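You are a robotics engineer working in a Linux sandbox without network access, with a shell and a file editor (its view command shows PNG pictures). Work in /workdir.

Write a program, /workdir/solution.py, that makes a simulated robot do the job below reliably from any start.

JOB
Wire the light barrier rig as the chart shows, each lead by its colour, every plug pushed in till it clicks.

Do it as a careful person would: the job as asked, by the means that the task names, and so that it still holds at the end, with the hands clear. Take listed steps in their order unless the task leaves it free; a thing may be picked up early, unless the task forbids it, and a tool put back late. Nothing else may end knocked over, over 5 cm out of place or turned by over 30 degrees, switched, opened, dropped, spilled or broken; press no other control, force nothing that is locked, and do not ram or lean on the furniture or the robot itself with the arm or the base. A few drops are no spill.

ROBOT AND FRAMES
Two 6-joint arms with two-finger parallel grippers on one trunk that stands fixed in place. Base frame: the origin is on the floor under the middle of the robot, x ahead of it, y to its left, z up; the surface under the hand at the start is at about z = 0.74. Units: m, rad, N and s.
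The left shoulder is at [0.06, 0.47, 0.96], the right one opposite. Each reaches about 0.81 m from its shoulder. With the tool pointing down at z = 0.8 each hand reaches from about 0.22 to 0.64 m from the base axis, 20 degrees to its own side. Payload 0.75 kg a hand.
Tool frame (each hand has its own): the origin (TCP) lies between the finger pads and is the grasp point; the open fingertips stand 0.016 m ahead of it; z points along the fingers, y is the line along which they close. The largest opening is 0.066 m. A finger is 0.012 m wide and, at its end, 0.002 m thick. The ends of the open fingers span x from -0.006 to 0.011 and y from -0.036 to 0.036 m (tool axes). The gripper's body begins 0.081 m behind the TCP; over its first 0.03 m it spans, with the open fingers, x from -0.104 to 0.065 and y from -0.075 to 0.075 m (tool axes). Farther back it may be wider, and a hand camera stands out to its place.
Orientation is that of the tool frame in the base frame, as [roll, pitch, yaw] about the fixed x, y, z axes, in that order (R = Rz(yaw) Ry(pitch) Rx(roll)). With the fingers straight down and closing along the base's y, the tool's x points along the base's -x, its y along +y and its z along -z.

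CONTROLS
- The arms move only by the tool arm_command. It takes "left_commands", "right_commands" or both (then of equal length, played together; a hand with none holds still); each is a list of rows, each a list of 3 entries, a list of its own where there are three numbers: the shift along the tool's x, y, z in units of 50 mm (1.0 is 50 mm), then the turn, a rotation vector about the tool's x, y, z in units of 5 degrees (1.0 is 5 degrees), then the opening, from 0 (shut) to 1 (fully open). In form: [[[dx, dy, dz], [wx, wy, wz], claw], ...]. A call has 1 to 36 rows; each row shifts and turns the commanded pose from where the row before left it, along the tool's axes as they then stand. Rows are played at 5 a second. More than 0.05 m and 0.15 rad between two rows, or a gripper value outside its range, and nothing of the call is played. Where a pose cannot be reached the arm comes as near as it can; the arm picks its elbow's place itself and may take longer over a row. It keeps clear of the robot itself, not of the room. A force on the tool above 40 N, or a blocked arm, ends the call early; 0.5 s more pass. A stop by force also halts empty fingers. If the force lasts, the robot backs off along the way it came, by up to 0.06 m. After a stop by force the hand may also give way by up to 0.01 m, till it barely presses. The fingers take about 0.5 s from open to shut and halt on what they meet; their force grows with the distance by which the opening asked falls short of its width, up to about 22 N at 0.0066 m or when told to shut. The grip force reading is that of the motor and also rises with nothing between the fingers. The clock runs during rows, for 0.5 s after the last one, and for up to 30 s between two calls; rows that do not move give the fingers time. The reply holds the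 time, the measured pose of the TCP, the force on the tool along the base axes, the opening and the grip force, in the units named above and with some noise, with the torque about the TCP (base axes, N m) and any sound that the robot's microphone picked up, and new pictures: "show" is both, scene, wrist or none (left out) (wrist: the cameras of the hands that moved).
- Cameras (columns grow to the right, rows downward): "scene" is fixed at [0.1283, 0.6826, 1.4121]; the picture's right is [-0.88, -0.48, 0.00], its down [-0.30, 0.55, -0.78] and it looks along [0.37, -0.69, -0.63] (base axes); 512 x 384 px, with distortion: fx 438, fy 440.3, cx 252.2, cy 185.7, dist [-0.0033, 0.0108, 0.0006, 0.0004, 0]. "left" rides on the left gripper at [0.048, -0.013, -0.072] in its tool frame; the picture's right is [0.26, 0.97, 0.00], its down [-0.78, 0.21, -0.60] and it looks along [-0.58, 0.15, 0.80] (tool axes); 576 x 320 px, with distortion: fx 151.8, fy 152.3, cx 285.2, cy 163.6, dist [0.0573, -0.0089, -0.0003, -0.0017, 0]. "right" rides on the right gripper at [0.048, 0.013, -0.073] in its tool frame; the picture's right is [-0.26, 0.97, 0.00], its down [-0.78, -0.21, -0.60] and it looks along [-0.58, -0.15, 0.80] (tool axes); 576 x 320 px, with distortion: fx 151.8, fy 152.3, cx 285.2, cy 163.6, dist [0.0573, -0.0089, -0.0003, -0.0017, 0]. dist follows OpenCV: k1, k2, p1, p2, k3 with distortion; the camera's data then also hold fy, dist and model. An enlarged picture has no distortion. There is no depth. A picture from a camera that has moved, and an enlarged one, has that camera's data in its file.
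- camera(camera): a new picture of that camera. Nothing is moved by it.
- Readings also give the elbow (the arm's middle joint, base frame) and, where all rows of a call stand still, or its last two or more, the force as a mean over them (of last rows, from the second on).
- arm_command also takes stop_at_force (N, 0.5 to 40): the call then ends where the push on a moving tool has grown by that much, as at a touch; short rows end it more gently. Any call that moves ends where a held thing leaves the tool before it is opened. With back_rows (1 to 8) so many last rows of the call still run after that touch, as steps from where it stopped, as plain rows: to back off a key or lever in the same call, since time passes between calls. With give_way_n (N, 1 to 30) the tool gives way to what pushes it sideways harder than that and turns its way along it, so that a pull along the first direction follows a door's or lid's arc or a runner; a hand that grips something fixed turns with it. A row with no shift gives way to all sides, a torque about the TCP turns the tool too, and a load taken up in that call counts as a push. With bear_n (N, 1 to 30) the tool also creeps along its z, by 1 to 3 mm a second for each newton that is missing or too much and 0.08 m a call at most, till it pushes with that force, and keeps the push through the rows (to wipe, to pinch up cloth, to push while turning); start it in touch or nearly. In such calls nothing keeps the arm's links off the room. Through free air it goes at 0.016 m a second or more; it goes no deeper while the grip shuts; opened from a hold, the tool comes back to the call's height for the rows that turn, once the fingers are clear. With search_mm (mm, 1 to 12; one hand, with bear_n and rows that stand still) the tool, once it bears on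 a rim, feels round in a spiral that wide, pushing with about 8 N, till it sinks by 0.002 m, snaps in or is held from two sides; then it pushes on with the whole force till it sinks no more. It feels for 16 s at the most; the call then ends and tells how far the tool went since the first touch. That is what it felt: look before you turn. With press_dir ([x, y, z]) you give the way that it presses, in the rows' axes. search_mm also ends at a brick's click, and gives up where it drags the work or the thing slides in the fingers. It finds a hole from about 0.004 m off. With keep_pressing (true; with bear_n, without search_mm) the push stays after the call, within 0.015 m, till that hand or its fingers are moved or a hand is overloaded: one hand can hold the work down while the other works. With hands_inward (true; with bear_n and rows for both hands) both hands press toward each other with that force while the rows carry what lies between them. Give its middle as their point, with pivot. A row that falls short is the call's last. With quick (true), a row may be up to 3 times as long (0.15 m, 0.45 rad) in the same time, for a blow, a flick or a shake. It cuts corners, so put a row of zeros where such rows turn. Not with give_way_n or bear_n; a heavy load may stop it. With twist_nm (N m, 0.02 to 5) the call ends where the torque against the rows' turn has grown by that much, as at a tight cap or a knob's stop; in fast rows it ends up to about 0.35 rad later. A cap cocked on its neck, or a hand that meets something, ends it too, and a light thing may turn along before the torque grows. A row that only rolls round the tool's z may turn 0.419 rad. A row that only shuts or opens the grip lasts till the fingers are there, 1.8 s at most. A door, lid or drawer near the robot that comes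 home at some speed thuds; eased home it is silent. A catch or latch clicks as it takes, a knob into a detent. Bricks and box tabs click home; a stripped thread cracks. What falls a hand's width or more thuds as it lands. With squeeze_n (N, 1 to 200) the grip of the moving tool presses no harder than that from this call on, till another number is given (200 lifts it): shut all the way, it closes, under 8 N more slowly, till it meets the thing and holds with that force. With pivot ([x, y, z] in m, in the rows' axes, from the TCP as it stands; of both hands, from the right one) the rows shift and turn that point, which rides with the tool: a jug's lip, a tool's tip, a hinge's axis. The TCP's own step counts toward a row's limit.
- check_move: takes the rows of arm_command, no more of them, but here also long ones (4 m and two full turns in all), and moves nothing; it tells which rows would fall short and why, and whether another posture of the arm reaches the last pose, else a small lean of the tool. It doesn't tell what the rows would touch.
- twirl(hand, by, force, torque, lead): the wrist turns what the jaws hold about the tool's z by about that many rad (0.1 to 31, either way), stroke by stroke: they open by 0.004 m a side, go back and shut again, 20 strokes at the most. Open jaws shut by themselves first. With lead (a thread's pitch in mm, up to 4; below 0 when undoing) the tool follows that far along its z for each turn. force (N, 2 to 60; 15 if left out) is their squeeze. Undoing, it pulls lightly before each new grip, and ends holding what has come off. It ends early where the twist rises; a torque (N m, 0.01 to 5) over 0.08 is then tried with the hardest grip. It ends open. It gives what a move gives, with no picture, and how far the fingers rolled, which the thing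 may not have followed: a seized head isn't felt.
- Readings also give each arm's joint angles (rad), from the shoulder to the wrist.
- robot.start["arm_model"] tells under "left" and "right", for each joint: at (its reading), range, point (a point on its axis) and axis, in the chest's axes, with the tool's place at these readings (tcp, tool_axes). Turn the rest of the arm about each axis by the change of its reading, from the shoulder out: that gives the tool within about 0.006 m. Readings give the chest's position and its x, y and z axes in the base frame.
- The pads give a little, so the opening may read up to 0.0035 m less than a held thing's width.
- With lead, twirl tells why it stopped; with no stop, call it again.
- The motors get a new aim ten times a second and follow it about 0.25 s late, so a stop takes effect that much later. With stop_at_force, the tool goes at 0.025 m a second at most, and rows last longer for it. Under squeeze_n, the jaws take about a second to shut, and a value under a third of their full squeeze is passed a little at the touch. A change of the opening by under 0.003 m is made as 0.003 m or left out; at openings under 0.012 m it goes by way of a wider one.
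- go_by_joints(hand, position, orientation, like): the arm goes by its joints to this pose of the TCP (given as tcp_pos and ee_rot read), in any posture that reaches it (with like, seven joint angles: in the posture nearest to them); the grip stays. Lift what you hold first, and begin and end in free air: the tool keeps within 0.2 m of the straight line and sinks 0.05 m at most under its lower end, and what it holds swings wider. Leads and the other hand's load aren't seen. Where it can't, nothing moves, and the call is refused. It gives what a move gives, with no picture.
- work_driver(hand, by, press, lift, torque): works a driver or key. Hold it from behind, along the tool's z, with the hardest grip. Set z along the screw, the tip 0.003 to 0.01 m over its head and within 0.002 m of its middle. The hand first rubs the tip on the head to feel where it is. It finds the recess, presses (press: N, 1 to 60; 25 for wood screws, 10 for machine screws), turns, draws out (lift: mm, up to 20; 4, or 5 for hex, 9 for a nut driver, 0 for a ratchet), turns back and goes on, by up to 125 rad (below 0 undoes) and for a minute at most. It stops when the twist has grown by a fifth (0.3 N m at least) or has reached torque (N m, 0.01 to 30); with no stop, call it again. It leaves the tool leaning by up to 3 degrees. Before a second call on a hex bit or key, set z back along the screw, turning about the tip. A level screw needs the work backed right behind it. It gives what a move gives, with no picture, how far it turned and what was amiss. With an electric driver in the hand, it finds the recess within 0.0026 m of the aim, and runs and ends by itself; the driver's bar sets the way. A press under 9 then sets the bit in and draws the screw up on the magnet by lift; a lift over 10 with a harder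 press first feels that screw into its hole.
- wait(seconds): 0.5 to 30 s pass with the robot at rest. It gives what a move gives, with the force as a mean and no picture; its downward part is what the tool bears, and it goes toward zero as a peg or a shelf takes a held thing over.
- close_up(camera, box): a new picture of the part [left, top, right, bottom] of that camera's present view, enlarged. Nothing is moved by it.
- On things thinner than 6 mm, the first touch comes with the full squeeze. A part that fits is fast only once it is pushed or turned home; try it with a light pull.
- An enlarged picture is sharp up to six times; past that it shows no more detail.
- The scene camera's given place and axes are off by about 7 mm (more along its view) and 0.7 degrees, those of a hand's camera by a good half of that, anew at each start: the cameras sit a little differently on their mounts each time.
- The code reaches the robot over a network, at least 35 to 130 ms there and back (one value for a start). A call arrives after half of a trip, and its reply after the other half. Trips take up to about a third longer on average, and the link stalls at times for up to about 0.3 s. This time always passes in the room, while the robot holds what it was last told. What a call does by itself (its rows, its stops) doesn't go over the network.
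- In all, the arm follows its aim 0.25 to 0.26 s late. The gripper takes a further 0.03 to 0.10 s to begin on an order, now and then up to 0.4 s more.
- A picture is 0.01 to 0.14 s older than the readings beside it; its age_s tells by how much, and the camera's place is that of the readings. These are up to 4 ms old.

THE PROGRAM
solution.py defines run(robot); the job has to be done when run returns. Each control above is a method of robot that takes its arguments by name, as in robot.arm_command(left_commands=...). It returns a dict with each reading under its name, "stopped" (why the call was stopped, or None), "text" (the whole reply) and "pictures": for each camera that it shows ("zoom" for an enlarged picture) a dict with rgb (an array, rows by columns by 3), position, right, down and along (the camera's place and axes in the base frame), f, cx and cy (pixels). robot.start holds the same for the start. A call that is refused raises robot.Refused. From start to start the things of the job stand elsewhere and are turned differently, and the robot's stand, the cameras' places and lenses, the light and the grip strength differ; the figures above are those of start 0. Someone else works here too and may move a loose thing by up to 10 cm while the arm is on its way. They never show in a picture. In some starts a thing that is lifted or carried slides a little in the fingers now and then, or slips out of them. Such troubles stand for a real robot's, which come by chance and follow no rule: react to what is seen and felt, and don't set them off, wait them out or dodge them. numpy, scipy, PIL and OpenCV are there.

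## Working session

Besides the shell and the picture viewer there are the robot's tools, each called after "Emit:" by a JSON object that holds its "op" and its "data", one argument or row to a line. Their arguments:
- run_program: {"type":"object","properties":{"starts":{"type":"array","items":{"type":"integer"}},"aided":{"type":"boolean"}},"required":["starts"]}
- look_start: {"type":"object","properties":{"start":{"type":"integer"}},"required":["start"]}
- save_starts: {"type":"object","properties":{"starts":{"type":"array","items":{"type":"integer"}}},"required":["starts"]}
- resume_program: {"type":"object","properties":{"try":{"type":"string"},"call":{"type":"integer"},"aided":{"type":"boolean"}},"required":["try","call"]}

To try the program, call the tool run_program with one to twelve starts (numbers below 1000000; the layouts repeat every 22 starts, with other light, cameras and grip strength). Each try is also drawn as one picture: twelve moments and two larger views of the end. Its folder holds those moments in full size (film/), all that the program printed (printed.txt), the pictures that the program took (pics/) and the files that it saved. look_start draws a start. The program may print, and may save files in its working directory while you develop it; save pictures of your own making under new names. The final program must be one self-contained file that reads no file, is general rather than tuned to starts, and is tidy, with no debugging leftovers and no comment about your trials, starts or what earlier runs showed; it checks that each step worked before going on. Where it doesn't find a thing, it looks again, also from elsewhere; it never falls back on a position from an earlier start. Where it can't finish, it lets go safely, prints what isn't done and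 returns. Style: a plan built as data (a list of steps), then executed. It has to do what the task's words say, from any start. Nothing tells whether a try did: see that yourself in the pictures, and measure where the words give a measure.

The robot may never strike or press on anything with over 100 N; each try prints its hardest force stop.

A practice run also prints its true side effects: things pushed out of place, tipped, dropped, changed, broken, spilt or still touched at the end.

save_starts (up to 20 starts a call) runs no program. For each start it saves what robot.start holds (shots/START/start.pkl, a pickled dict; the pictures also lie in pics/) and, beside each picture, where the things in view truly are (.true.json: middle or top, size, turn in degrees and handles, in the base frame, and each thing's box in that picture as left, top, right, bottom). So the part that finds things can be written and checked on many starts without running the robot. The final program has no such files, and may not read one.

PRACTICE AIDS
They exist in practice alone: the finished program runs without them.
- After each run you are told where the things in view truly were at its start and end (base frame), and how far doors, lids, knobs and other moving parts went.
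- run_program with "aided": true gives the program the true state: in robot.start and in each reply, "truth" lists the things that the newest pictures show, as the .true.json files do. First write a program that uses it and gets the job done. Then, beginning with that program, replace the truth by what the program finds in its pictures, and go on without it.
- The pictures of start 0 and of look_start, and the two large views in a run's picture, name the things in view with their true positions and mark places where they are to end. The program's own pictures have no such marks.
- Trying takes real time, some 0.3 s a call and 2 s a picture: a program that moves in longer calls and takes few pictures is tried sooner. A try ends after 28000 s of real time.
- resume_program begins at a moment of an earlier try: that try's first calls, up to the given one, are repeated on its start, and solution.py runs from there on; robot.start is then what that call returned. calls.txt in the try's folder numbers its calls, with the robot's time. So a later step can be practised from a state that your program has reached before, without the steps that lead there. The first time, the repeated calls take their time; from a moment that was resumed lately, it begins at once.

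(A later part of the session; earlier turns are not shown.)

```bash
cd /workdir && sed -n 225,332p src/g_job.py; cat src/f_grips.py
```

```text
        """Look at a plug or a spot of cable from ever nearer and grip it; tells whether the fingers had room."""
        self.use(arm)
        self.letdowns.append((target[:3, 3], arm, grip.back))
        for _ in range(2):
            arm.claw, present = HOVER_OPENING / FULL_OPENING, grip
            self.travel(arm, grip.tool(target, 45))
            patch, target = self.look_closely(arm, target, grip, 22)
            if not (choice := self.choose_grip(patch, [target], [0], GRIP_PLACES if grip.back else [0], [arm], grip)):
                print('NOROOM')  #dev
                return False
            if astuple(grip := choice[2])[1:] == astuple(present)[1:]:
                break
        arm.claw = grip.opening / FULL_OPENING
        arm.edge_to(grip.tool(target, 23), gain=1)
        target = self.look_closely(arm, target, grip, 5)[1]
        for gap in (12, 4, 0):
            arm.edge_to(grip.tool(target, gap), gain=0.7)
            print('   down', gap, twist_between(grip.tool(target), arm.pose)[:3] @ target[:3, :3] * 1e3, end='')  #dev
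        print()  #dev
        self.close_on(arm, grip)
        self.letdowns.pop()
        if grip.back and (patch.crossings(self.colour, target).size
                          or patch.flanks(COLOURS, target, (-grip.back / MM, 15), (10, 19)).min() > 0.04):
            self.draw_back(arm, target, grip.back + 15 * MM)
        return True

    def close_on(self, arm, grip):
        arm.set_opening(0)
        print('  opening %.1f' % (arm.reading("opening") * 1e3), arm.reading("grasp_force"))  #dev
        if not grip.fits_opening(arm.reading("opening")):
            raise Setback("the fingers did not close on the lead alone")
        self.grip = grip

    def draw_back(self, arm, target, length):
        """Draw the held end backward, out from under leads on which it would hook when lifted."""
        aways = (shifted(arm.pose, 4 * MM * UP - part * heading(yaw_of(target[:3, 0]))) for part in np.linspace(length, 0, 6))
        if (away := next((away for away in aways if self.fits(arm, away, 0.03)), None)) is not None:
            print('DRAW%d' % (1e3 * norm(away[:3, 3] - arm.pose[:3, 3])))  #dev
            arm.move(away, stride=12 * MM)

    def follow_lead(self, plug):
        """Poses along the cable from its loose end on, each pointing to that end, and how much is hidden there."""
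        if plug is not None:
            return [pose @ ABOUT_TURN for pose in self.table.trace(self.colour, tail_of(plug))], 0.0
        course = [pose for boot in self.boots
                  for pose in self.table.trace(self.colour, pointing(self.table.shown_at(boot), -self.rig.inward))]
        if len(course) * TRACE_STEP < 0.15:
            on_mat = self.free_floor(self.table) & (abs(self.rig.local(self.table.grid)[..., 1]) < 0.55)
            course = self.table.longest_stretch(self.colour, on_mat)
            if course[0][0, 3] < course[-1][0, 3]:
                course = [pose @ ABOUT_TURN for pose in course[::-1]]
        return course[::-1], (CABLE_LENGTH - len(course) * TRACE_STEP) / self.loose_ends

    def tug(self, plug):
        """Take the cable, and drag its loose end into the open from where it is hemmed in, or hidden (plug is None).

        An end that hangs far over the table's edge is first hoisted up above its seated twin.
        """
        course, hidden = self.follow_lead(plug)
        lengths = np.arange(len(course)) * TRACE_STEP
        print('TUG', len(course), '%.2f' % hidden)  #dev
        if not (choice := self.choose_grip(self.table, course[2:40:2], 8 * lengths[2:40:2], [0], self.arms)):
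            raise Setback(f"no hand can get at the {self.colour} lead")
        target, arm, grip = choice
        tail = hidden + next(length for pose, length in zip(course, lengths) if pose is target)
        end, hoist = course[0][:3, 3], []
        if self.boots and hidden > 0.12:
            end = np.r_[(self.boots[0] - 0.1 * self.rig.inward)[:2], LYING_HEIGHT]
            top = self.boots[0] + np.clip(CABLE_LENGTH - tail - 0.025, 0.1, 0.26) * UP
            swings = [frame(top, rotation([0, -angle * DEG, 0]) @ grip.tool(target)[:3, :3]) for angle in range(0, 91, 15)]
            hoist = [max(swings, key=lambda pose: min(arm.chain.leeway(pose), 0.2))]
        tool, landing = self.plan_drag(*choice, end, tail)
        if not self.pick_up(*choice):
            raise Setback("the fingers have no room at the cable")
        print('PULL', (target[:2, 3] * 1e3).astype(int), (tool[:2, 3] * 1e3).astype(int), '%.2f' % tail)  #dev
        self.laid.append(landing)
        self.draw_back(arm, target, PLUG_LENGTH + 10 * MM)
        arm.move(arm.pose @ frame([0, 0, -60 * MM]), *hoist, tool @ frame([0, 0, -45 * MM]), tool, stride=15 * MM)
        self.let_go()

    def plan_drag(self, target, arm, grip, end, tail):
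        """Where to take a hand that holds the cable, tail away from its end, and where the plug then lands."""
        def dragged(goal):
            """A short tail keeps its direction, a long one trails."""
            direction = unit(target[:3, 0] + (tail / 0.08) ** 2 * unit(end - goal))
            return pointing(goal + (tail + PLUG_LENGTH) * direction, direction)

        def cost(goal):
            slack = max(0, tail + 0.05 - norm(end - goal))
            strain = sum(max(0, norm(boot - goal) + tail + 0.04 - CABLE_LENGTH) for boot in self.boots)
            return (norm(placed(dragged(goal), [-USUAL_BACK, 0, 0]) - self.handy_spot(end[1])) + 3 * slack + 20 * strain
                    - 2 * self.table.share(["mat", self.colour], placed(dragged(goal), 1.7 * PLUG_ROOM)))

        goals = lattice(np.arange(0.24, self.rig.pose[0, 3] - 0.07, 0.02), np.arange(-0.44, 0.45, 0.02), [LYING_HEIGHT])
        for goal in sorted(goals, key=cost):
            if self.fits(arm, tool := shifted(grip.tool(target, 12), goal - target[:3, 3]), 0.15):
                return tool, dragged(goal)[:3, 3]
        raise Setback("there is no room to pull the lead")

    def turn_to(self, colour):
        if self.colour != colour:
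            self.colour, self.letdowns, self.laid = colour, [], []

    def find_leads(self):
        """Note on which side of the rig's middle, 1 for left and -1 for right, each lead lies."""
        for colour in COLOURS:
            self.turn_to(colour)
            plugs = self.table and self.table.plugs(colour, self.free_floor(self.table)) or self.survey()

# ------------------------------------------------------------------------------------- grips

HOVER_OPENING = 38 * MM
USUAL_BACK = 31 * MM
GRIP_PLACES = np.r_[16:47:3, 72, 78, 84] * MM
GRIP_ATTITUDES = lattice((20, 30, 42, 0, -15), (0, 8, -8, 17, -17, 26, -26, 35, -35), (0, 180)) * DEG
PAD_MIDDLE = 3 * MM
FINGERTIPS = lattice([-1.2, 8.7], [-10.5, 10.5], [16]) * MM
HAND_HULL = MM * np.vstack(
    [lattice(np.linspace(-104, 65, 12), np.linspace(-75, 75, 11), [-81, -130]),
     lattice([30, 56], [-38, 0, 38], [-62])]
    + [lattice([-1.2 - 0.37 * up, 8.7 + 0.19 * up], np.array([-1, 1]) * (13.6 + 0.44 * up), [16 - up])
       for up in range(0, 97, 8)])
PLUG_ROOM = lattice(np.arange(-75, 11, 3), np.arange(-27, 28, 3), [0]) * MM
STAND_FRONT, STAND_TOP = 0.176, 0.86


@dataclass(frozen=True)
class Grip:
    """How a hand takes a plug: how far back from its tip, at what pitch and roll, and turned how far from its line.

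    With back at zero, it takes a spot of bare cable instead.
    """
    back: float
    pitch: float
    roll: float = 0.0
    turn: float = 0.0

    @property
    def on_cable(self):
        return not 0 < self.back < PLUG_LENGTH

    def tool(self, plug, gap=0.0):
        """The tool's pose, gap mm short of where its fingertips reach about as low as a level plug's underside."""
        axes = attitude(yaw_of(plug[:3, 0]) + self.turn, self.pitch, self.roll)
        lowest = ((FINGERTIPS - [PAD_MIDDLE, 0, 0]) @ axes[2]).min()
        depth = (lowest + PLUG_RADIUS + (0.5 if self.on_cable else -1) * MM) / axes[2, 2]
        return frame(placed(plug, [-self.back, 0, 0]) - axes @ [PAD_MIDDLE, 0, depth + gap * MM], axes)

    @property
    def held(self):
        """The plug's pose in the tool's frame, for a grip along its line."""
        return inv(Grip(self.back, self.pitch).tool(np.eye(4)))

    @property
    def opening(self):
        """How wide the fingers stand as they come down."""
        return 17 * MM if self.on_cable else 24 * MM

    def fits_opening(self, opening):
        """Whether the fingers have closed as far as they should; their tips may meet under a cable that arches up."""
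        if self.on_cable:
            return opening < 7 * MM and (opening > 0.5 * MM or not self.back)
        return 12 * MM < opening < 15.5 * MM

    def footprint(self, plug):
        """The spots of the table that the fingertips come down on and sweep over."""
        sides = self.opening / 2 / MM + np.array([-2.5, -1, 1, 3])
        spots = lattice(np.linspace(-8, 8, 9), np.r_[-sides, sides], [0]) * MM
        return placed(plug @ frame([-self.back, 0, 0]), spots)


@dataclass(frozen=True)
class Approach:
    """The arm that pushes a plug in, and the pitch and roll of its hand."""
    arm: Arm
    pitch: float
    roll: float

    def takes(self, arm, grip):
        """Whether a plug in this grip can be pushed in without being laid down first."""
        return (arm is self.arm and grip.turn == 0 and np.isclose(grip.pitch, self.pitch)
                and abs(grip.roll) < 10 * DEG and 24 * MM < grip.back < 42 * MM)


def pushing_pose(tip, inward, roll, held):
    """The tool's pose that puts a plug, given in the tool's frame, at the tip's place, pointing inward."""
    return pointing(tip, inward) @ frame(np.zeros(3), rotation([roll, 0, 0])) @ inv(held)


def stand_clearance(tool):
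    points = placed(tool, HAND_HULL)
    return np.maximum(points[:, 0] - STAND_FRONT, points[:, 2] - STAND_TOP).min()


def headroom(tool, rig, seated):
    """How far the hand at this pose stays from the rig, the chart and the seated plugs."""
    points = placed(tool, HAND_HULL)
    x, y, z = rig.local(points).T[..., None]
    aside = abs(y - SOCKET_PLACES)
    devices = np.maximum(np.maximum(-x, aside - 32 * MM), points[:, 2:] - TABLE - DEVICE_HEIGHTS)
    plugs = np.maximum(-x - PLUG_LENGTH, np.maximum(aside, z) - PLUG_RADIUS)[:, sorted(seated)]
    return min(devices.min(), plugs.min(initial=1.0), 70 * MM - x.max())
```

```bash
cd /workdir && cat src/c_see.py src/d_rig.py src/e_plugs.py
```

```text
# ------------------------------------------------------------------------- colours and edges

def ramp(value, none, full):
    return np.clip((value - none) / (full - none), 0, 1).astype(np.float32)


def classify(rgb, ground):
    """For each pixel, from 0 to 1, how much it looks like each material; ground is the backdrop's brightness."""
    logs = np.log(rgb + 8)
    red, blue, light = logs[..., 0] - logs[..., 1], logs[..., 2] - logs[..., 1], rgb.max(-1) / ground
    grey = ramp(abs(red), 0.2, 0.1) * ramp(abs(blue), 0.35, 0.2)
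    black = ramp(light, 0.75, 0.55) * ramp(abs(red), 0.22, 0.12) * ramp(abs(blue), 0.4, 0.25)
    return {"yellow": ramp(blue, -0.3, -0.6) * ramp(red, -0.15, 0.0) * ramp(red, 0.42, 0.3),
            "orange": ramp(red, 0.3, 0.42) * ramp(blue, -0.1, -0.3),
            "purple": ramp(blue, 0.15, 0.4) * ramp(red, 0.02, 0.2),
            "black": black,
            "bright": grey * ramp(light, 0.6, 0.85),
            "mat": ramp(red, -0.1, -0.17) * ramp(abs(blue + 0.12), 0.3, 0.2) * ramp(rgb[..., 1], 40, 55) * (1 - black)}


def mosaic(views, grid):
    """The views joined on a plane grid, which cells they show, and from where each cell was seen."""
    image, eyes = np.zeros((2, *grid.shape), np.float32)
    nearest = np.full(grid.shape[:2], np.inf)
    for view in views:
        distance = np.where(view.shows_freely(grid), norm(grid - view.origin, axis=-1), np.inf)
        better = distance < nearest
        image[better], eyes[better], nearest[better] = view.flatten(grid)[better], view.origin, distance[better]
    return image, np.isfinite(nearest), eyes


def balance_colours(arm):
    """Set the camera's gains so that the mat, which fills most of its view, has its proper colour."""
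    pixels = np.vstack([view.rgb[::4, ::4].reshape(-1, 3) for view in arm.look_wide()])
    mat = pixels[classify(pixels, 255)["mat"] > 0.1]
    if len(mat) > 0.1 * len(pixels):
        arm.colour_gain = arm.colour_gain * MAT_COLOUR / np.median(mat, axis=0)


def edge_normals(view, points, tangents):
    pixels = view.project(points)
    along = unit(view.project(points + 0.1 * MM * tangents) - pixels)
    return pixels, along, along[:, ::-1] * [-1, 1]


def snap_outline(view, image, outline, state, spread, reaches):
    """Adjust the state till outline(state), points with their tangents, lies on the image's edges.

    spread is how far the state is expected to be from zero, and reaches are the distances over
    which edges are sought, round by round. Also gives the share of points that found their edge.
    """
    image = cv2.GaussianBlur(image, (0, 0), 0.9)
    for reach in reaches:
        points, tangents = outline(state)
        pixels, along, normals = edge_normals(view, points, tangents)
        span = max(2.5, reach / view.pixel_size(points.mean(0)))
        offsets = np.arange(-span - 1, span + 1.01, 0.25)
        across = pixels[:, None] + offsets[:, None] * normals[:, None]
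        profiles = np.mean([view.sample(across + slide * along[:, None], image) for slide in (-2, 0, 2)], axis=0)
        slopes = norm(np.atleast_3d(profiles[:, 8:] - profiles[:, :-8]), axis=2)
        offsets = offsets[4:-4]
        peaks = (slopes * np.exp(-(offsets / span) ** 2)).argmax(1)
        strength = slopes[np.arange(len(peaks)), peaks]
        crest = np.maximum(slopes - 0.7 * strength[:, None], 1e-6) * (abs(offsets - offsets[peaks, None]) < 3)
        edges = pixels + np.average(np.broadcast_to(offsets, crest.shape), 1, crest)[:, None] * normals
        weights = ramp(strength, 3, 15) * view.shows(points)

        def misses(trial):
            return ((view.project(outline(trial)[0]) - edges) * normals).sum(1)

        state = least_squares(lambda trial: np.r_[np.arcsinh(misses(trial) / (0.1 * span)) * weights, trial / spread],
                              state, x_scale=spread, max_nfev=15).x
    return state, np.mean((abs(misses(state)) < 1.5) & (weights > 0.3))


def finger_outline(opening):
    """Points and tangents, in the tool frame, on the fingertips' edges as the camera sees them."""
    corners = np.array([[14.7, 15.8, -15], [8.7, 1.6, 16], [8.7, 0, 16], [-1.2, 0, 16], [-12.6, 3.2, -15]]) * MM
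    points, tangents = [], []
    for side, (first, last) in itertools.product((1, -1), ((0, 1), (2, 3), (3, 4))):
        start, end = (corners[[first, last]] + [0, opening / 2, 0]) * [1, side, 1]
        points += list(np.linspace(start, end, 12)[1:-1])
        tangents += [side * unit(end - start)] * 10
    return np.array(points), np.array(tangents)


def camera_shift(views):
    """How far the camera sits from its given place, from pictures of the open fingers before changing backdrops."""
    view = views[0]
    backdrop = np.max([cv2.GaussianBlur(each.rgb.max(-1), (0, 0), 0.7) for each in views], axis=0)
    backdrop = np.clip(backdrop, 40, 150)
    points, tangents = finger_outline(FULL_OPENING)

    def outline(shift):
        return placed(view.tool, points + view.arm.mount_twist[:3] - shift), tangents @ view.tool[:3, :3].T

    trials = lattice(*[np.arange(-16, 16.1, 1.25) * MM] * 3)
    pixels, normals = view.project(outline(trials[:, None])[0]), edge_normals(view, *outline(0))[2]
    contrast = view.sample(pixels + 3 * normals, backdrop) - view.sample(pixels - 3 * normals, backdrop)
    shift, support = snap_outline(view, backdrop, outline, trials[contrast.sum(1).argmax()],
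                                  np.full(3, 10 * MM), (1.5 * MM, 0.7 * MM))
    DEBUG.append(support)  #dev
    return shift if support > 0.5 else None


# ----------------------------------------------------------------------------------- the rig

def find_ring(view, guess, inward, width, height):
    """The most ring-like spot in a window on the rig's front."""
    cell = 0.5 * MM
    grid = plane_grid(guess, np.cross(inward, UP), -UP, width + 16 * MM, height + 16 * MM, cell)
    light = np.log(view.flatten(grid).sum(-1) + 30)
    spokes = []
    for angle in np.arange(16) * np.pi / 8:
        def at(radius):
            shift = np.float32([[1, 0, -radius * np.cos(angle) / cell], [0, 1, -radius * np.sin(angle) / cell]])
            return cv2.warpAffine(light, shift, light.shape[::-1], borderMode=cv2.BORDER_REPLICATE)
        spokes.append(np.maximum(at(RING_RADIUS - 0.3 * MM), at(RING_RADIUS + 0.4 * MM))
                      - np.maximum.reduce([at(0), at(2 * MM), at(3.6 * MM)]))
    score = np.sort(spokes, axis=0)[1:6].mean(0) * view.shows(grid)
    return grid[np.unravel_index(score.argmax(), score.shape)], score.max()


def fit_ring(view, guess, inward, width=24 * MM, height=24 * MM):
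    """The centre of the socket near the guess, its distance judged by its size; None if none shows."""
    centre, score = find_ring(view, guess, inward, width, height)
    if score < 0.08:
        return None
    for _ in range(2):
        pixel = view.pixel_size(centre)
        span = np.arange(-int(14 * MM / pixel), int(14 * MM / pixel) + 1, max(1, int(0.25 * MM / pixel)))
        pixels = lattice(span, span) + view.project(centre).astype(int)
        spots = view.on_plane(pixels, centre, inward)
        near = view.shows(spots) & (abs(norm(spots - centre, axis=1) - RING_RADIUS) < 1.4 * MM + 1.5 * pixel)
        if near.sum() < 40:
            return None
        rays, seen = view.rays(pixels[near]), view.rgb[pixels[near, 1], pixels[near, 0]]
        shading = np.c_[np.ones(len(rays)), unit(spots[near] - centre) @ pointing(centre, inward)[:3, 1:3]]

        def misfit(state):
            middle = centre + state[:3] * MM - view.origin
            outside = norm(rays * (middle @ inward / (rays @ inward))[:, None] - middle, axis=1) - RING_RADIUS
            zones = ndtr((outside[:, None] + [1.0, RING_WIDTH / 2, -RING_WIDTH / 2]) / (pixel * np.exp(state[3])))
            basis = (zones[:, :, None] * shading[:, None]).reshape(len(rays), -1)
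            return (seen - basis @ np.linalg.lstsq(basis, seen, rcond=None)[0]).ravel()

        fit = least_squares(misfit, np.zeros(4), method="lm", diff_step=1e-4, max_nfev=100)
        centre = centre + fit.x[:3] * MM
        if not 0.03 < view.pixel_size(centre) * view.focal[0] < 0.8:
            return None
    unexplained = fit.fun.var() / seen.var(0).mean()
    DEBUG.append((score, unexplained, np.exp(fit.x[3])))  #dev
    return centre if unexplained < 0.5 and np.exp(fit.x[3]) < 6 else None


def find_block(views):
    """Roughly where the yellow block is, or None."""
    grid = plane_grid(np.array([0.55, 0.0, SOCKET_HEIGHT]), -heading(90 * DEG), -heading(0), 0.9, 0.5, 3 * MM)
    image, seen, _ = mosaic(views, grid)
    yellow = (classify(image, 255)["yellow"] * seen > 0.5).astype(np.uint8)
    count, labels, stats, _ = cv2.connectedComponentsWithStats(cv2.erode(yellow, np.ones((7, 7), np.uint8)))
    return grid[labels == 1 + stats[1:, cv2.CC_STAT_AREA].argmax()].mean(0) if count > 1 else None


def find_ports(view):
    """The block's four ports from left to right: the lowest even row of dark spots on yellow."""
    yellow = classify(cv2.GaussianBlur(view.rgb, (0, 0), 0.8), 255)["yellow"] > 0.5
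    if not yellow.any():
        return None
    yellow &= view.rgb[..., 0] > 0.55 * np.median(view.rgb[yellow, 0])
    _, _, stats, middles = cv2.connectedComponentsWithStats((~yellow).astype(np.uint8))
    spots = view.on_plane(middles, SOCKET_HEIGHT * UP, UP)
    areas = stats[:, cv2.CC_STAT_AREA] * (view.pixel_size(spots) / RING_RADIUS) ** 2 / np.pi
    spots = sorted(spots[(areas > 0.3) & (areas < 2)], key=lambda spot: -spot[1])
    rows = []
    for row in itertools.combinations(spots, 4):
        gaps = np.diff(row, axis=0)
        if np.ptp(gaps, axis=0).max() < 0.15 * PORT_PITCH and abs(norm(gaps[1]) / PORT_PITCH - 1) < 0.25:
            rows.append(np.array(row))
    return min(rows, key=lambda row: row[:, 0].mean(), default=None)


def read_chart(views, rig):
    """The lead colour for each socket from left to right, or None.

    Under the chart's row of devices eight lines hang side by side, one from each socket. Scan
    lines across the paper that cut just eight thin strokes, two of each colour, vote on their order.
    """
    votes = Counter()
    for slope in np.arange(-12, 13, 3) * DEG:
        axes = rig.pose[:3, :3] @ rotation([slope, 0, 0])
        grid = plane_grid(placed(rig.pose, [0.13, 0, 0.12]), -axes[:, 1], -axes[:, 2], 0.9, 0.3, MM)
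        image, seen, _ = mosaic(views, grid[::3])
        white = np.percentile(image[seen].min(-1), 97) if seen.any() else 255
        paper = (image.min(-1) > 0.6 * white) & (image.min(-1) > 0.7 * image.max(-1))
        kinds = classify(image, 0.8 * white)
        likeness = np.stack([kinds[colour] * (0.3 if colour == "black" else 1) for colour in COLOURS], -1)
        for blank, row in zip(paper, likeness):
            changes = np.flatnonzero(np.diff(blank)) + 1
            strokes = [row[start:end].sum(0) for start, end in zip(changes, changes[1:])
                       if not blank[start] and 2 <= end - start <= 12]
            found = tuple(COLOURS[stroke.argmax()] for stroke in strokes if stroke.max() > 0.3)
            if sorted(found) == sorted(COLOURS * 2):
                votes[found] += 1
    DEBUG.append(votes)  #dev
    return next((found for found, count in votes.most_common(1) if count >= 3), None)


class Rig:
    """The row of sockets. Its frame lies amid the block's ports, with x pointing into them."""

    def __init__(self, ports):
        self.pose = pointing(ports.mean(0), np.cross(ports[0] - ports[-1], UP))

    @property
    def inward(self):
        return self.pose[:3, 0]

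    @property
    def sockets(self):
        return self.pose[:3, 3] + SOCKET_PLACES[:, None] * self.pose[:3, 1]

    def local(self, points):
        return placed(inv(self.pose), points)


def calibrate(rig, arms, sightings):
    """Fit the rig's place, the joints' zero errors and the cameras' turns to (view, socket, pixel) sightings."""
    def adopt(state):
        rig.pose = pointing([*state[:2], SOCKET_HEIGHT], heading(state[2]))
        for arm, errors in zip(arms, state[3:].reshape(len(arms), -1)):
            arm.joint_errors, arm.mount_twist[3:] = errors[:6].copy(), errors[6:]
        for view, _, _ in sightings:
            view.locate()

    def misfit(state):
        adopt(state)
        misses = [(view.project(rig.sockets[socket]) - pixel) / view.focal for view, socket, pixel in sightings]
        return np.r_[np.arcsinh(np.ravel(misses) / 0.002), state[3:] / usual]

    usual = np.tile([20, 10, 10, 35, 20, 40, 6, 6, 6], len(arms)) * 1e-3
    start = np.r_[rig.pose[:2, 3], yaw_of(rig.inward),
                  np.ravel([np.r_[arm.joint_errors, arm.mount_twist[3:]] for arm in arms])]
    fit = least_squares(misfit, start, x_scale=0.01, ftol=1e-4, max_nfev=30)
    adopt(fit.x)
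    return np.sinh(fit.fun[:2 * len(sightings)]) * 2  #dev

# --------------------------------------------------------------------------------- the plugs
# A plug's pose has its origin at the tip and its x along the way that the plug points.

TRACE_STEP = 8 * MM
ABOUT_TURN = frame(np.zeros(3), rotation(np.pi * UP))


def tail_of(plug):
    """The pose at which the cable leaves the plug, pointing along the cable."""
    return plug @ frame([-PLUG_LENGTH, 0, 0]) @ ABOUT_TURN


class Map:
    """A patch of the table seen from above, with what each spot of it looks like."""

    def __init__(self, views, pose, length, width, cell):
        self.pose, self.cell = pose, cell
        self.grid = plane_grid(pose[:3, 3], pose[:3, 0], pose[:3, 1], length, width, cell)
        image, self.seen, self.eyes = mosaic(views, self.grid)
        self.image = image  #dev
        mat = classify(image, 255)["mat"] * self.seen
        window = (int(0.08 / cell),) * 2
        ground = (cv2.blur(image[..., 1] * mat, window) + 0.01 * MAT_COLOUR[1]) / (cv2.blur(mat, window) + 0.01)
        self.kinds = {name: likeness * self.seen for name, likeness in classify(image, ground).items()}
        # From afar the black cable takes on the mat's hue, and shows only as a thin dark line.
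        light = image.max(-1)
        around = np.minimum(cv2.morphologyEx(light, cv2.MORPH_CLOSE, np.ones((7, 7))), ground) + 1
        line = ramp(light / around, 0.7, 0.55) * self.seen * (sum(self.kinds[c] for c in COLOURS if c != "black") < 0.1)
        self.kinds.update(black=np.maximum(self.kinds["black"], line), mat=self.kinds["mat"] * (1 - line))

    def share(self, kinds, points):
        """How much of the table at these points, or at each row of them, looks like one of the kinds."""
        cells = placed(inv(self.pose), points)[..., :2] / self.cell + (np.array(self.seen.shape[::-1]) - 1) / 2
        rows = cells.reshape(-1, *cells.shape[-2:]).astype(np.float32)
        return sum(cv2.remap(self.kinds[kind], rows, None, cv2.INTER_LINEAR).mean(1).reshape(cells.shape[:-2])
                   for kind in kinds)

    def shown_at(self, point):
        """Where on the map a point above the table shows."""
        sights = unit(self.grid - self.eyes)
        misses = np.where(self.seen, norm(np.cross(point - self.eyes, sights), axis=-1), np.inf)
        return self.grid[np.unravel_index(misses.argmin(), misses.shape)]

    def flanks(self, kinds, plug, lengthwise, sideways):
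        """The kinds' shares in two strips, given in mm, to the left and right of a plug."""
        strip = lattice(np.arange(*lengthwise), np.arange(*sideways), [0]) * MM
        return self.share(kinds, placed(plug, [strip, strip * [1, -1, 1]]))

    def crossings(self, colour, plug):
        """The places, measured back from its tip, at which another lead lies on top of the plug."""
        backs = np.arange(-6, 70)
        rows = placed(plug, lattice(-backs, [-2, 0, 2], [0]).reshape(-1, 3, 3) * MM)
        nearby = [other for other in COLOURS
                  if other != colour and self.flanks([other], plug, (-90, 20), (9, 17)).max() > 0.025]
        return backs[self.share(nearby, rows) > 0.5] * MM if nearby else np.empty(0)

    def cable_near(self, colour, guess, shifts, turns, stretch):
        """The best match for a stretch (mm) of cable along the guess, shifted aside and turned, and its share."""
        poses = [guess @ frame([0, shift * MM, 0], rotation(turn * DEG * UP)) for shift, turn in lattice(shifts, turns)]
        line, beside = (lattice(np.arange(*stretch), sides, [0]) * MM for sides in ([-1, 1], [-7, 7]))
        shares = (self.share([colour], np.array([placed(pose, line) for pose in poses]))
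                  - 0.7 * self.share([colour], np.array([placed(pose, beside) for pose in poses])))
        best = (shares - abs(lattice(shifts, turns)) @ [0.01, 0.003]).argmax()
        return poses[best], shares[best]

    def trace(self, colour, start):
        """Poses along the cable that runs on from the start, as far as it shows."""
        course, hidden = [start], 0
        while hidden < 7 and len(course) < CABLE_LENGTH / TRACE_STEP:
            pose, share = self.cable_near(colour, course[-1] @ frame([TRACE_STEP, 0, 0]),
                                          np.arange(-1 - 2 * hidden, 2 + 2 * hidden), np.arange(-40, 41, 5), (0, 18))
            hidden = 0 if share > 0.25 else hidden + 1
            course.append(course[-1] @ frame([TRACE_STEP, 0, 0]) if hidden else pose)
        return course[:len(course) - hidden]

    def longest_stretch(self, colour, where):
        """Poses along the longest stretch of that cable that shows in the cells given."""
        amid_mat = cv2.morphologyEx(self.kinds["mat"], cv2.MORPH_CLOSE, np.ones((5, 5)))
        score, courses = cv2.blur(self.kinds[colour] * amid_mat, (5, 5)) * self.kinds[colour] * where, []
        for _ in range(3):
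            spot = self.grid[np.unravel_index(score.argmax(), score.shape)]
            seed = self.cable_near(colour, frame(spot), [0], np.arange(-90, 90, 5), (-12, 13))[0]
            courses.append(self.trace(colour, self.trace(colour, seed)[-1] @ ABOUT_TURN))
            score[norm(self.grid - spot, axis=-1) < 0.08] = 0
        return max(courses, key=len)

    def plugs(self, colour, where):
        """The poses of what looks like a plug of that colour in the cells given, the likeliest first."""
        span = np.arange(-int(30 * MM / self.cell), int(30 * MM / self.cell) + 1) * self.cell
        x, y = np.meshgrid(span, span)
        middle, turns, scores = (BODY_FRONT + BODY_BACK) / 2, np.arange(0, 360, 7.5) * DEG, []
        for turn in turns:
            back, aside = middle - x * np.cos(turn) - y * np.sin(turn), y * np.cos(turn) - x * np.sin(turn)

            def cover(kind, first, last, offset, half_width):
                inside = np.minimum.reduce([back - first, last - back, half_width - abs(aside - offset)])
                weights = ramp(inside, -self.cell / 2, self.cell / 2)
                return cv2.filter2D(self.kinds[kind], -1, weights / weights.sum())

            nut = NUT_FRONT, BODY_FRONT - MM, 0, PLUG_RADIUS - 2 * MM
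            body = cover(colour, BODY_FRONT, BODY_BACK, 0, PLUG_RADIUS - MM)
            flanks = [cover(colour, BODY_FRONT, BODY_BACK, side * (PLUG_RADIUS + 3 * MM), 2 * MM) for side in (1, -1)]
            scores.append(body * (1 + 0.5 * cover("bright", *nut)) - 0.3 * cover(colour, *nut)
                          - 0.6 * np.minimum(*flanks) - 0.15 * np.maximum(*flanks))
        best, score, found = np.argmax(scores, axis=0), np.max(scores, axis=0) * where, []
        while score.max() > 0.75 and len(found) < 4:
            cell = np.unravel_index(score.argmax(), score.shape)
            direction = self.pose[:3, :3] @ heading(turns[best[cell]])
            plug = pointing(self.grid[cell] + middle * direction, direction)
            if self.flanks(["mat"], plug, (-70, -10), (9, 35)).min() > 0.1:
                found.append(plug)
                DEBUG.append(score.max())  #dev
            local = placed(inv(plug), self.grid)
            score[(abs(local[..., 0] + middle) < 30 * MM) & (abs(local[..., 1]) < 11 * MM)] = 0
        DEBUG.append(-score.max())  #dev
        return found


def on_plug(pose, eye, back, share, radius=PLUG_RADIUS):
    """Points on the plug's mantle, so far back from the tip and so far round toward the contour seen from eye."""
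    local = placed(inv(pose), eye)
    angle = np.arctan2(local[2], local[1]) + share * np.arccos(PLUG_RADIUS / norm(local[1:]))
    return placed(pose, np.column_stack([-back, radius * np.cos(angle), radius * np.sin(angle)]))


def fit_plug(view, guess, colour, spread):
    """The pose of the plug near the guess, or None if there is none.

    spread is how far it may be off: along, aside and up (mm), in pitch and in yaw (degrees).
    """
    spread = np.multiply(spread, [MM, MM, MM, DEG, DEG])
    pivot = frame([-(BODY_FRONT + BODY_BACK) / 2, 0, 0])
    mat = classify(view.rgb, 255)["mat"] > 0.5
    kinds = classify(cv2.GaussianBlur(view.rgb, (0, 0), 2), np.median(np.r_[view.rgb[mat, 1], MAT_COLOUR[1]]))

    def posed(state):
        return guess @ nudged(pivot, np.insert(state, 3, 0)) @ inv(pivot)

    def look(kind, states, backs, shares, radius=PLUG_RADIUS):
        back, share = lattice(np.multiply(backs, MM), shares).T

        def spots(state):
            return on_plug(posed(state), view.origin, back, share, radius)

        motions = np.array([spots(step) - spots(-step) for step in np.diag(spread)]) / 2
        pixels = view.project(spots(0 * spread) + np.tensordot(states / spread, motions, 1))
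        return view.sample(pixels, kinds[kind]).mean(1)

    def likeness(states):
        body = look(colour, states, (23.5, 26, 32, 40, 46, 50), (-0.6, -0.3, 0, 0.3, 0.6))
        nut = [(12.5, 15, 18, 20.5), (-0.4, -0.2, 0, 0.2, 0.4)]
        flanks = look(colour, states, (26, 34, 42, 46, 50), (-1, 1), PLUG_RADIUS + 2 * MM)
        return body - 0.5 * flanks + 0.5 * (look("bright", states, *nut) - look(colour, states, *nut))

    steps = [np.arange(-int(2.5 * size / step), int(2.5 * size / step) + 1) * step
             for size, step in zip(spread, [1.5 * MM, 1.5 * MM, 3 * MM, 8 * DEG, 5 * DEG])]
    trials = lattice(*steps)
    state = trials[(likeness(trials) - 0.02 * ((trials / spread) ** 2).sum(1)).argmax()]

    sides = lattice(np.linspace(NUT_FRONT + 1.5 * MM, BODY_BACK - 3 * MM, 22), [-1, 1])
    back, share = np.vstack([sides, lattice([NUT_FRONT, BODY_FRONT], np.linspace(-0.75, 0.75, 11))]).T
    free = view.shows_freely(on_plug(posed(state), view.origin, back, share), margin=0)
    back, share = back[free], share[free]
    if len(back) < 20:
        return None

    def outline(trial):
        points, lengthwise = on_plug(posed(trial), view.origin, back, share), abs(share) == 1
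        further = on_plug(posed(trial), view.origin, back + MM * lengthwise, share + 0.01 * ~lengthwise)
        return points, unit(further - points)

    state, support = snap_outline(view, view.rgb, outline, state, spread, np.array([2, 1.2, 0.6, 0.4]) * MM)
    DEBUG.append((view, outline(state)[0], state, support, likeness(state[None])[0]))  #dev
    return posed(state) if support > 0.45 and likeness(state[None])[0] > 0.5 else None
```

```bash
cd /workdir && cat devtail.py brief.py stops.py t12.py ed.py res.py; ls; df -h . | tail -1
```

```text
# ---- development harness
import sys, pickle, time, traceback
np.set_printoptions(suppress=True, linewidth=220, precision=1)
LOG = []; FITS = []
class Recorder:
    def __init__(s, robot):
        s.robot = robot; s.start = robot.start; s.Refused = robot.Refused; LOG.append(('start', {}, robot.start))
    def __getattr__(s, name):
        def call(**kw):
            r = getattr(s.robot, name)(**kw)
            q = dict(r); q['pictures'] = {k: {a: b for a, b in p.items() if a != 'rgb'} for k, p in (r.get('pictures') or {}).items()}
            LOG.append((name, kw, q))
            if r.get('stopped') or r.get('heard') or 'out of reach' in r['text']:
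                print('   !!', len(LOG) - 1, r.get('stopped'), r.get('heard'), 'OUT OF REACH' if 'out of reach' in r['text'] else '')
            return r
        return call
def now():
    return '[%d t=%.0f]' % (len(LOG) - 1, next(r['clock'] for _, _, r in LOG[::-1] if 'clock' in r))
def truth_of(colour, pose):
    c = placed(pose, [-.0325, 0, 0])
    T = [np.array(t['centre']) for t in LOG[-1][2].get('truth') or [] if t['name'] == colour + ' plug']
    return min(((t - c) @ pose[:3, :3] * 1e3 for t in T), key=norm, default=None)
MAPS = []
def note_map(job, views, colour, pose=None):
    T = {(t['name'], tuple(t['centre'])) for v in views for t in LOG[v.call][2].get('truth') or [] if 'plug' in t['name']}
    MAPS.append(dict(views=[dict(view={n: x for n, x in vars(v).items() if n not in ('rgb', 'arm')}, gain=v.arm.colour_gain) for v in views],
                     colour=colour, pose=pose, rig=job.rig.pose, seated=set(job.seated), truth=T, call=len(LOG) - 1))
def _wrap(f):
    def g(view, *a, **k):
        DEBUG.clear(); r = f(view, *a, **k)
        d = {n: v for n, v in vars(view).items() if n not in ('rgb', 'arm')}
        FITS.append(dict(f=f.__name__, view=d, gain=view.arm.colour_gain, side=view.arm.side, a=a, k=k, r=r))
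        return r
    return g
_zoom = Arm.zoom
def zoom(s, box):
    v = _zoom(s, box); v.call = len(LOG) - 1; return v
Arm.zoom = zoom
fit_plug = _wrap(fit_plug); fit_ring = _wrap(fit_ring)
_run = run
def run(robot):
    if 'REPLAY' not in globals(): sys.stdout = open('out.txt', 'w', buffering=1)
    t = time.time()
    try: _run(Recorder(robot))
    except Exception: traceback.print_exc(file=sys.stdout)
    finally:
        print('END', now(), 'real %.0f cpu %.0f' % (time.time() - t, time.process_time()))
        if 'REPLAY' not in globals(): pickle.dump((LOG, FITS, MAPS), open('log.pkl', 'wb'))
import sys,re,glob
def brief(f,only=None):
    o='';on=only is None
    for l in open(f):
        w=l.split()
        if not w: continue
        if w[0]=='SOCKET':
            on=only is None or w[1] in only
            if on:o+='\n%s%s %s:'%(w[1],w[2][0],w[3][0])
            continue
        if not on and w[0]!='END': continue
        if w[0]=='survey': o+=' m%s'%w[-2][1:]+''.join('(%d,%d,%d)'%tuple(map(float,x.split(','))) for x in re.findall(r'\[(-?[\d.]+, -?[\d.]+, -?\d+)\]',l) if only)
        elif w[0]=='grip': v=[float(x) for x in re.findall(r'\[(.*?)\]',l)[0].split()];g=' %s%d'%(w[1][0].upper(),v[0])+('/%d/%d/%d'%tuple(v[1:]) if v[1:]!=[20,0,0] else '')+(' c'+w[-1] if float(w[-1])>.04 else '')
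        elif w[0]=='down': o+=g
        elif w[0]=='lay': v=re.findall(r'-?[\d.]+',l);o+=' lay(%d,%d,%d)'%tuple(map(float,v[:3]))+(' mat'+v[3] if float(v[3])<.97 else '')
        elif w[0]=='HOIST': o+=' H'+w[2].strip('].')
        elif w[0]=='SETBACK': o+=' !'+('' if 'stopped' in l else '_'.join(x for x in w[1:-2] if x not in('the','plug','is','it','was','can','at'))[:22])+w[-2]+']'
        elif w[0]=='!!': o+=' <'+('40N' if 'limit' in l else 'LOST' if 'left the tool' in l else 'BLOCKED' if 'blocked' in l else ' '.join(x for x in w[2:] if x!='None')[:70])+'>'
        elif w[0][0].isupper() and w[0] not in('CAL','CHART','F','Could') or 'Error' in l: o+=' '+l.strip()
    if not only: o=re.sub(r'\n(\d\w) \w:( m\d+)+ [LR][23]\d(/20/-?8/0)? <snap>',r' \1+',o)
    return o
if __name__=='__main__':
  for a in sys.argv[2:] or ['*']:
    s,*only=a.split(':')
    for f in sorted(glob.glob(f'runs/{int(sys.argv[1]):03d}_start{s}/out.txt')): print('==',f.split('/')[1],brief(f,only[0] if only else None))
from hd import *
np.set_printoptions(precision=2)
n=sys.argv[1]
for d in sorted(glob.glob(f'runs/{int(n):03d}_*')):
    s=d.split('start')[1]
    if sys.argv[2:] and s not in sys.argv[2:]: continue
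    L=loadrun(n,s)[0];k=0
    for i,(nm,kw,r) in enumerate(L):
        if nm=='arm_command' and (r['stopped'] or 'out of reach' in r['text']):
            h='left' if 'left_commands' in kw else 'right'
            t=[l for l in r['text'].splitlines() if 'out of reach' in l or 'stopped' in l]
            k+=1
            if k<8: print(s,i,h[0],len(kw[h+'_commands']),np.round(np.array(r[h+'_tcp_pos'])*1e3).astype(int),np.delete(r[h+'_joint angles'],2),re.sub(r'\((left|right) hand\)|; the commanded pose is now the measured one|\(the readings.*?\)','',' | '.join(t))[:170])
import glob,re,sys,numpy as np
np.set_printoptions(precision=2,suppress=True)
for n in sys.argv[1:]:
    A={};res=[]
    for f in sorted(glob.glob(f'runs/{int(n):03d}_*/out.txt')):
        for l in open(f):
            w=l.split()
            if w[:1]==['at']: v=[float(x) for x in re.findall(r'\[(.*?)\]',l)[0].split()];A.setdefault(w[1],[]).append(v)
            if w[:1]==['MISS']: res.append((f.split('/')[1],A['-4.0'][-1],A['1.5'][-1]))
    for k,v in A.items(): v=np.array(v);print(n,k,len(v),v.mean(0),v.std(0),np.percentile(np.hypot(v[:,1],v[:,2]),[50,90,97]))
    for r in res: print(r)
def sub(f,a,b,n=1):
    f='/workdir/src/'+f+'.py' if '.' not in f else f
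    s=open(f).read();assert s.count(a)>=1 and (n==0 or s.count(a)==n),(f,a,s.count(a));open(f,'w').write(s.replace(a,b))
def cut(f,a,b,new):
    f='/workdir/src/'+f+'.py';s=open(f).read();i=s.index(a);j=s.index(b,i+1) if b else len(s);open(f,'w').write(s[:i]+new+s[j:])
"""python res.py RUN START CALL 'sockets' -> builds a resuming solution.py"""
from mk import *
import subprocess
n,s,c=map(int,sys.argv[1:4]);L,F,M=loadrun(n,s);m=next(m for m in M if m['call']>=c)
cal={l.split()[1]:[[float(x)*1e-3 for x in g.split()] for g in re.findall(r'\[(.*?)\]',l)[:2]] for l in open(rundir(n,s)+'/out.txt') if l.startswith('CAL')}
for h in cal:
    A=Arm(Fake(L[0][2]),h);W=[f['view'] for f in F if f['side']==h][::5][-12:]
    def mis(x):
        A.joint_errors,A.mount_twist=x[:6],x[6:]
        return np.concatenate([np.r_[twist_between(A.corrected(v['read_tool'],v['joints']),v['tool']),twist_between(v['tool']@A.mount_error()@inv(v['read_tool'])@v['read_pose'],v['pose'])] for v in W])
    r=least_squares(mis,np.ravel(cal[h]));print(h,r.cost);cal[h]=r.x.reshape(2,6).tolist()
gain={f['side']:f['gain'].tolist() for f in F}
st={k:v for k,v in L[0][2].items() if k not in('pictures','text','truth')}
st['pictures']={h:{k:(np.asarray(v).tolist()) for k,v in L[0][2]['pictures'][h].items() if k!='rgb'} for h in('left','right')}
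import json
open('x1.py','w').write(f'''
import json
START=json.loads({json.dumps(st,default=lambda x:np.asarray(x).tolist())!r})
def run(robot):
    now_=robot.start
    for p in START['pictures'].values(): p['rgb']=np.zeros((320,576,3))
    robot.start=START;job=Job(robot)
    job.rig=Rig.__new__(Rig);job.rig.pose=np.array({m['rig'].tolist()});job.seated={m['seated'] or 'set()'}
    job.wiring=tuple('yellow orange orange yellow purple black black purple'.split())
    for arm in job.arms:
        arm.reply=now_;arm.joint_errors,arm.mount_twist=map(np.array,{cal}[arm.side]);arm.colour_gain=np.array({gain}[arm.side]);arm.anchor()
    job.active=min(job.arms,key=lambda a:abs(a.pose[1,3]))
    for k in {[int(x) for x in sys.argv[4]]}: carry_out(job,Step('x',job.connect,(k,),3))
    print('SEATED',job.seated)
''')
subprocess.run(['python','build.py','x1.py'])
aims.py
base.py
brief.py
build.py
det.py
devtail.py
e1.py
ed.py
hd.py
insp.py
kin.py
last.py
lay.py
maps.py
mk.py
mont.py
old
picks.pkl
pics
pics.py
pushes.py
res.py
runs
sc.py
shots
showlog.py
solution.py
src
start0
stops.py
t1.py
t10.py
t11.py
t12.py
t13.py
t14.py
t15.py
t16.py
t2.py
t3.py
t4.py
t5.py
t6.py
t7.py
t8.py
t9.py
tr.py
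v
vis.py
x1.py
/dev/vda        252G  8.3G   73G  11% /
```

```bash
cd /workdir && cat > t17.py <<'E'
import glob,re,sys,numpy as np
np.set_printoptions(precision=1,suppress=True,linewidth=200)
ok=[];bad=[];miss=[]
for n in sys.argv[1:]:
    for f in sorted(glob.glob(f'runs/{int(n):03d}_*/out.txt')):
        last=None
        for l in open(f):
            w=l.split()
            if w[:2]==['F','6']: last=[float(x) for x in re.findall(r'\[(.*?)\]',l)[0].split()]
            if last is None: continue
            if w[:1]==['MISS']: miss.append(last[0]);last=None
            elif w[:1]==['JAM']: bad.append(last[0]);last=None
            elif w[:1]==['!!'] and 'snap' in l: ok.append(last[0]);last=None
print(np.sort(ok));print('jam',bad);print('miss',miss)
E
python t17.py 25 26 27; grep -h inspect runs/027_*/out.txt | awk '{print $2,$3,$4}' | tr -d '[' | awk '{print $2}' | sort -n | uniq -c | tr '\n' ';'
```

```text
[2.  2.  2.2 2.2 2.3 2.3 2.3 2.3 2.3 2.4 2.4 2.5 2.5 2.5 2.5 2.5 2.5 2.5 2.5 2.6 2.6 2.6 2.6 2.7 2.7 2.7 2.7 2.7 2.8 2.8 2.8 2.8 2.8 2.8 2.8 2.8 2.8 2.9 2.9 2.9 2.9 2.9 2.9 3.  3.  3.  3.  3.  3.
 3.  3.  3.  3.  3.  3.  3.  3.  3.1 3.1 3.1 3.1 3.1 3.1 3.1 3.1 3.1 3.1 3.2 3.2 3.2 3.2 3.2 3.2 3.2 3.2 3.2 3.2 3.3 3.3 3.3 3.3 3.3 3.3 3.3 3.3 3.4 3.4 3.4 3.4 3.4 3.4 3.4 3.4 3.4 3.4 3.4 3.4 3.4
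 3.4 3.5 3.5 3.5 3.5 3.5 3.5 3.6 3.6 3.6 3.6 3.6 3.6 3.6 3.6 3.6 3.6 3.6 3.7 3.7 3.7 3.7 3.7 3.7 3.7 3.7 3.7 3.8 3.8 3.8 3.8 3.8 3.8 3.9 3.9 3.9 4.  4.  4.  4.  4.  4.1 4.1 4.1 4.1 4.1 4.1 4.1 4.1
 4.1 4.2 4.2 4.3 4.3 4.3 4.3 4.4 4.5 4.5 4.5 4.6 4.7 4.7 4.7 4.7 4.8 4.8 4.9 4.9 4.9 4.9 5.2 5.3 5.3 5.3 5.3 5.6 5.6]
jam [2.1]
miss [0.5, 0.6, -0.6, 0.9, 0.7, 0.9, 0.6, -0.0, 0.0, 0.3, 0.2]
     18 None;      1 7.7;      1 7.9;      1 8.;      1 8.2;      5 8.3;      2 8.5;      1 8.7;      1 8.8;      3 8.9;      2 9.;      3 9.1;      2 9.2;      7 9.3;      4 9.4;      3 9.5;      8 9.6;      4 9.7;      2 9.8;      3 9.9;      5 10.;      6 10.1;     11 10.2;     17 10.3;      8 10.4;      9 10.5;     10 10.6;     12 10.7;     10 10.8;      6 10.9;      7 11.;     10 11.1;      7 11.2;      6 11.3;      6 11.4;      2 11.5;      4 11.6;      3 11.7;      2 11.8;      2 11.9;      1 12.;      6 12.2;      1 12.3;      1 12.5;      1 12.7;      1 12.8;      1 12.9;      2 13.;      3 13.1;      1 13.2;      3 13.3;      2 13.5;      1 13.6;      1 13.7;      1 13.8;      2 14.;      1 14.4;
```

```bash
cd /workdir && cat > t18.py <<'E'
import glob,re,sys,numpy as np
np.set_printoptions(precision=1,suppress=True,linewidth=200)
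A={};snapF=[];D=[]
for n in sys.argv[1:]:
    for f in sorted(glob.glob(f'runs/{int(n):03d}_*/out.txt')):
        cur={};ins={}
        for l in open(f):
            w=l.split()
            if w[:1]==['at']: cur={'on':1}
            if w[:1]==['F'] and cur: cur[int(w[1])]=[float(x) for x in re.findall(r'\[(.*?)\]',l)[0].split()][0]
            if w[:1]==['JAM'] and cur: print('jam',f,cur);cur={}
            elif w[:1]==['!!'] and 'snap' in l and cur:
                cur.pop('on')
                for k,v in cur.items(): A.setdefault(k,[]).append(v)
                snapF.append(max(cur,default=0)+2);cur={}
            if w[:1]==['inspect'] and w[2]!='None': ins.setdefault(w[1],[]).append([float(x) for x in re.findall(r'\[(.*?)\]',l)[0].split()][0])
        D+=[(v[1]-v[0]) for v in ins.values() if len(v)>1]
for k in sorted(A): print(k,len(A[k]),np.percentile(A[k],[0,2,10,50,90]))
print(np.unique(snapF,return_counts=True));print(np.sort(D))
E
python t18.py 25 26 27
```

```text
jam runs/027_start46/out.txt {'on': 1, 2: 1.4, 4: 1.8, 6: 2.1, 8: 2.5, 10: 3.6, 12: 5.9, 14: 6.4, 16: 7.0, 18: 7.3, 20: 7.8, 22: 8.1, 24: 8.5, 26: 8.8}
2 176 [-0.5  0.6  1.1  1.7  2.1]
4 176 [-0.3  1.5  1.8  2.5  3.1]
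6 176 [2.  2.2 2.5 3.4 4.5]
8 176 [2.6 2.7 3.3 4.7 5.7]
10 176 [3.4 3.8 4.7 5.7 6.5]
12 175 [4.5 5.1 5.5 6.4 7.2]
14 163 [5.6 5.8 6.3 7.2 7.8]
16 103 [6.1 6.3 6.8 7.5 8.8]
18 35 [6.9 7.  7.3 8.1 9.8]
20 5 [ 7.8  7.8  7.9  9.7 10.1]
(array([12, 14, 16, 18, 20, 22]), array([ 1, 12, 60, 68, 30,  5]))
[-1.8 -1.8 -1.3 -1.2 -1.1 -1.1 -1.1 -1.  -1.  -0.7 -0.6 -0.6 -0.6 -0.6 -0.5 -0.4 -0.4 -0.4 -0.3 -0.3 -0.3 -0.3 -0.3 -0.3 -0.3 -0.3 -0.3 -0.2 -0.2 -0.2 -0.2 -0.2 -0.2 -0.2 -0.2 -0.2 -0.1 -0.1 -0.1
 -0.1 -0.1 -0.1 -0.1 -0.1 -0.1 -0.1 -0.1 -0.1 -0.1  0.   0.   0.   0.   0.   0.   0.   0.   0.   0.   0.   0.   0.   0.   0.   0.   0.1  0.1  0.1  0.1  0.1  0.1  0.1  0.1  0.1  0.1  0.1  0.1  0.1
  0.1  0.1  0.1  0.2  0.2  0.2  0.2  0.2  0.2  0.2  0.2  0.2  0.2  0.2  0.2  0.2  0.2  0.2  0.2  0.2  0.2  0.2  0.2  0.2  0.3  0.3  0.3  0.3  0.3  0.3  0.3  0.3  0.3  0.3  0.3  0.3  0.3  0.3  0.3
  0.3  0.3  0.4  0.4  0.4  0.4  0.4  0.4  0.4  0.4  0.4  0.4  0.4  0.4  0.5  0.5  0.5  0.5  0.5  0.5  0.5  0.5  0.5  0.6  0.6  0.6  0.6  0.6  0.6  0.7  0.7  0.7  0.7  0.7  0.7  0.8  0.8  0.8  0.9
  0.9  1.1  1.1  1.1  1.1  1.2  1.2  1.3  1.3  1.6  2.1  2.6  2.8]
```

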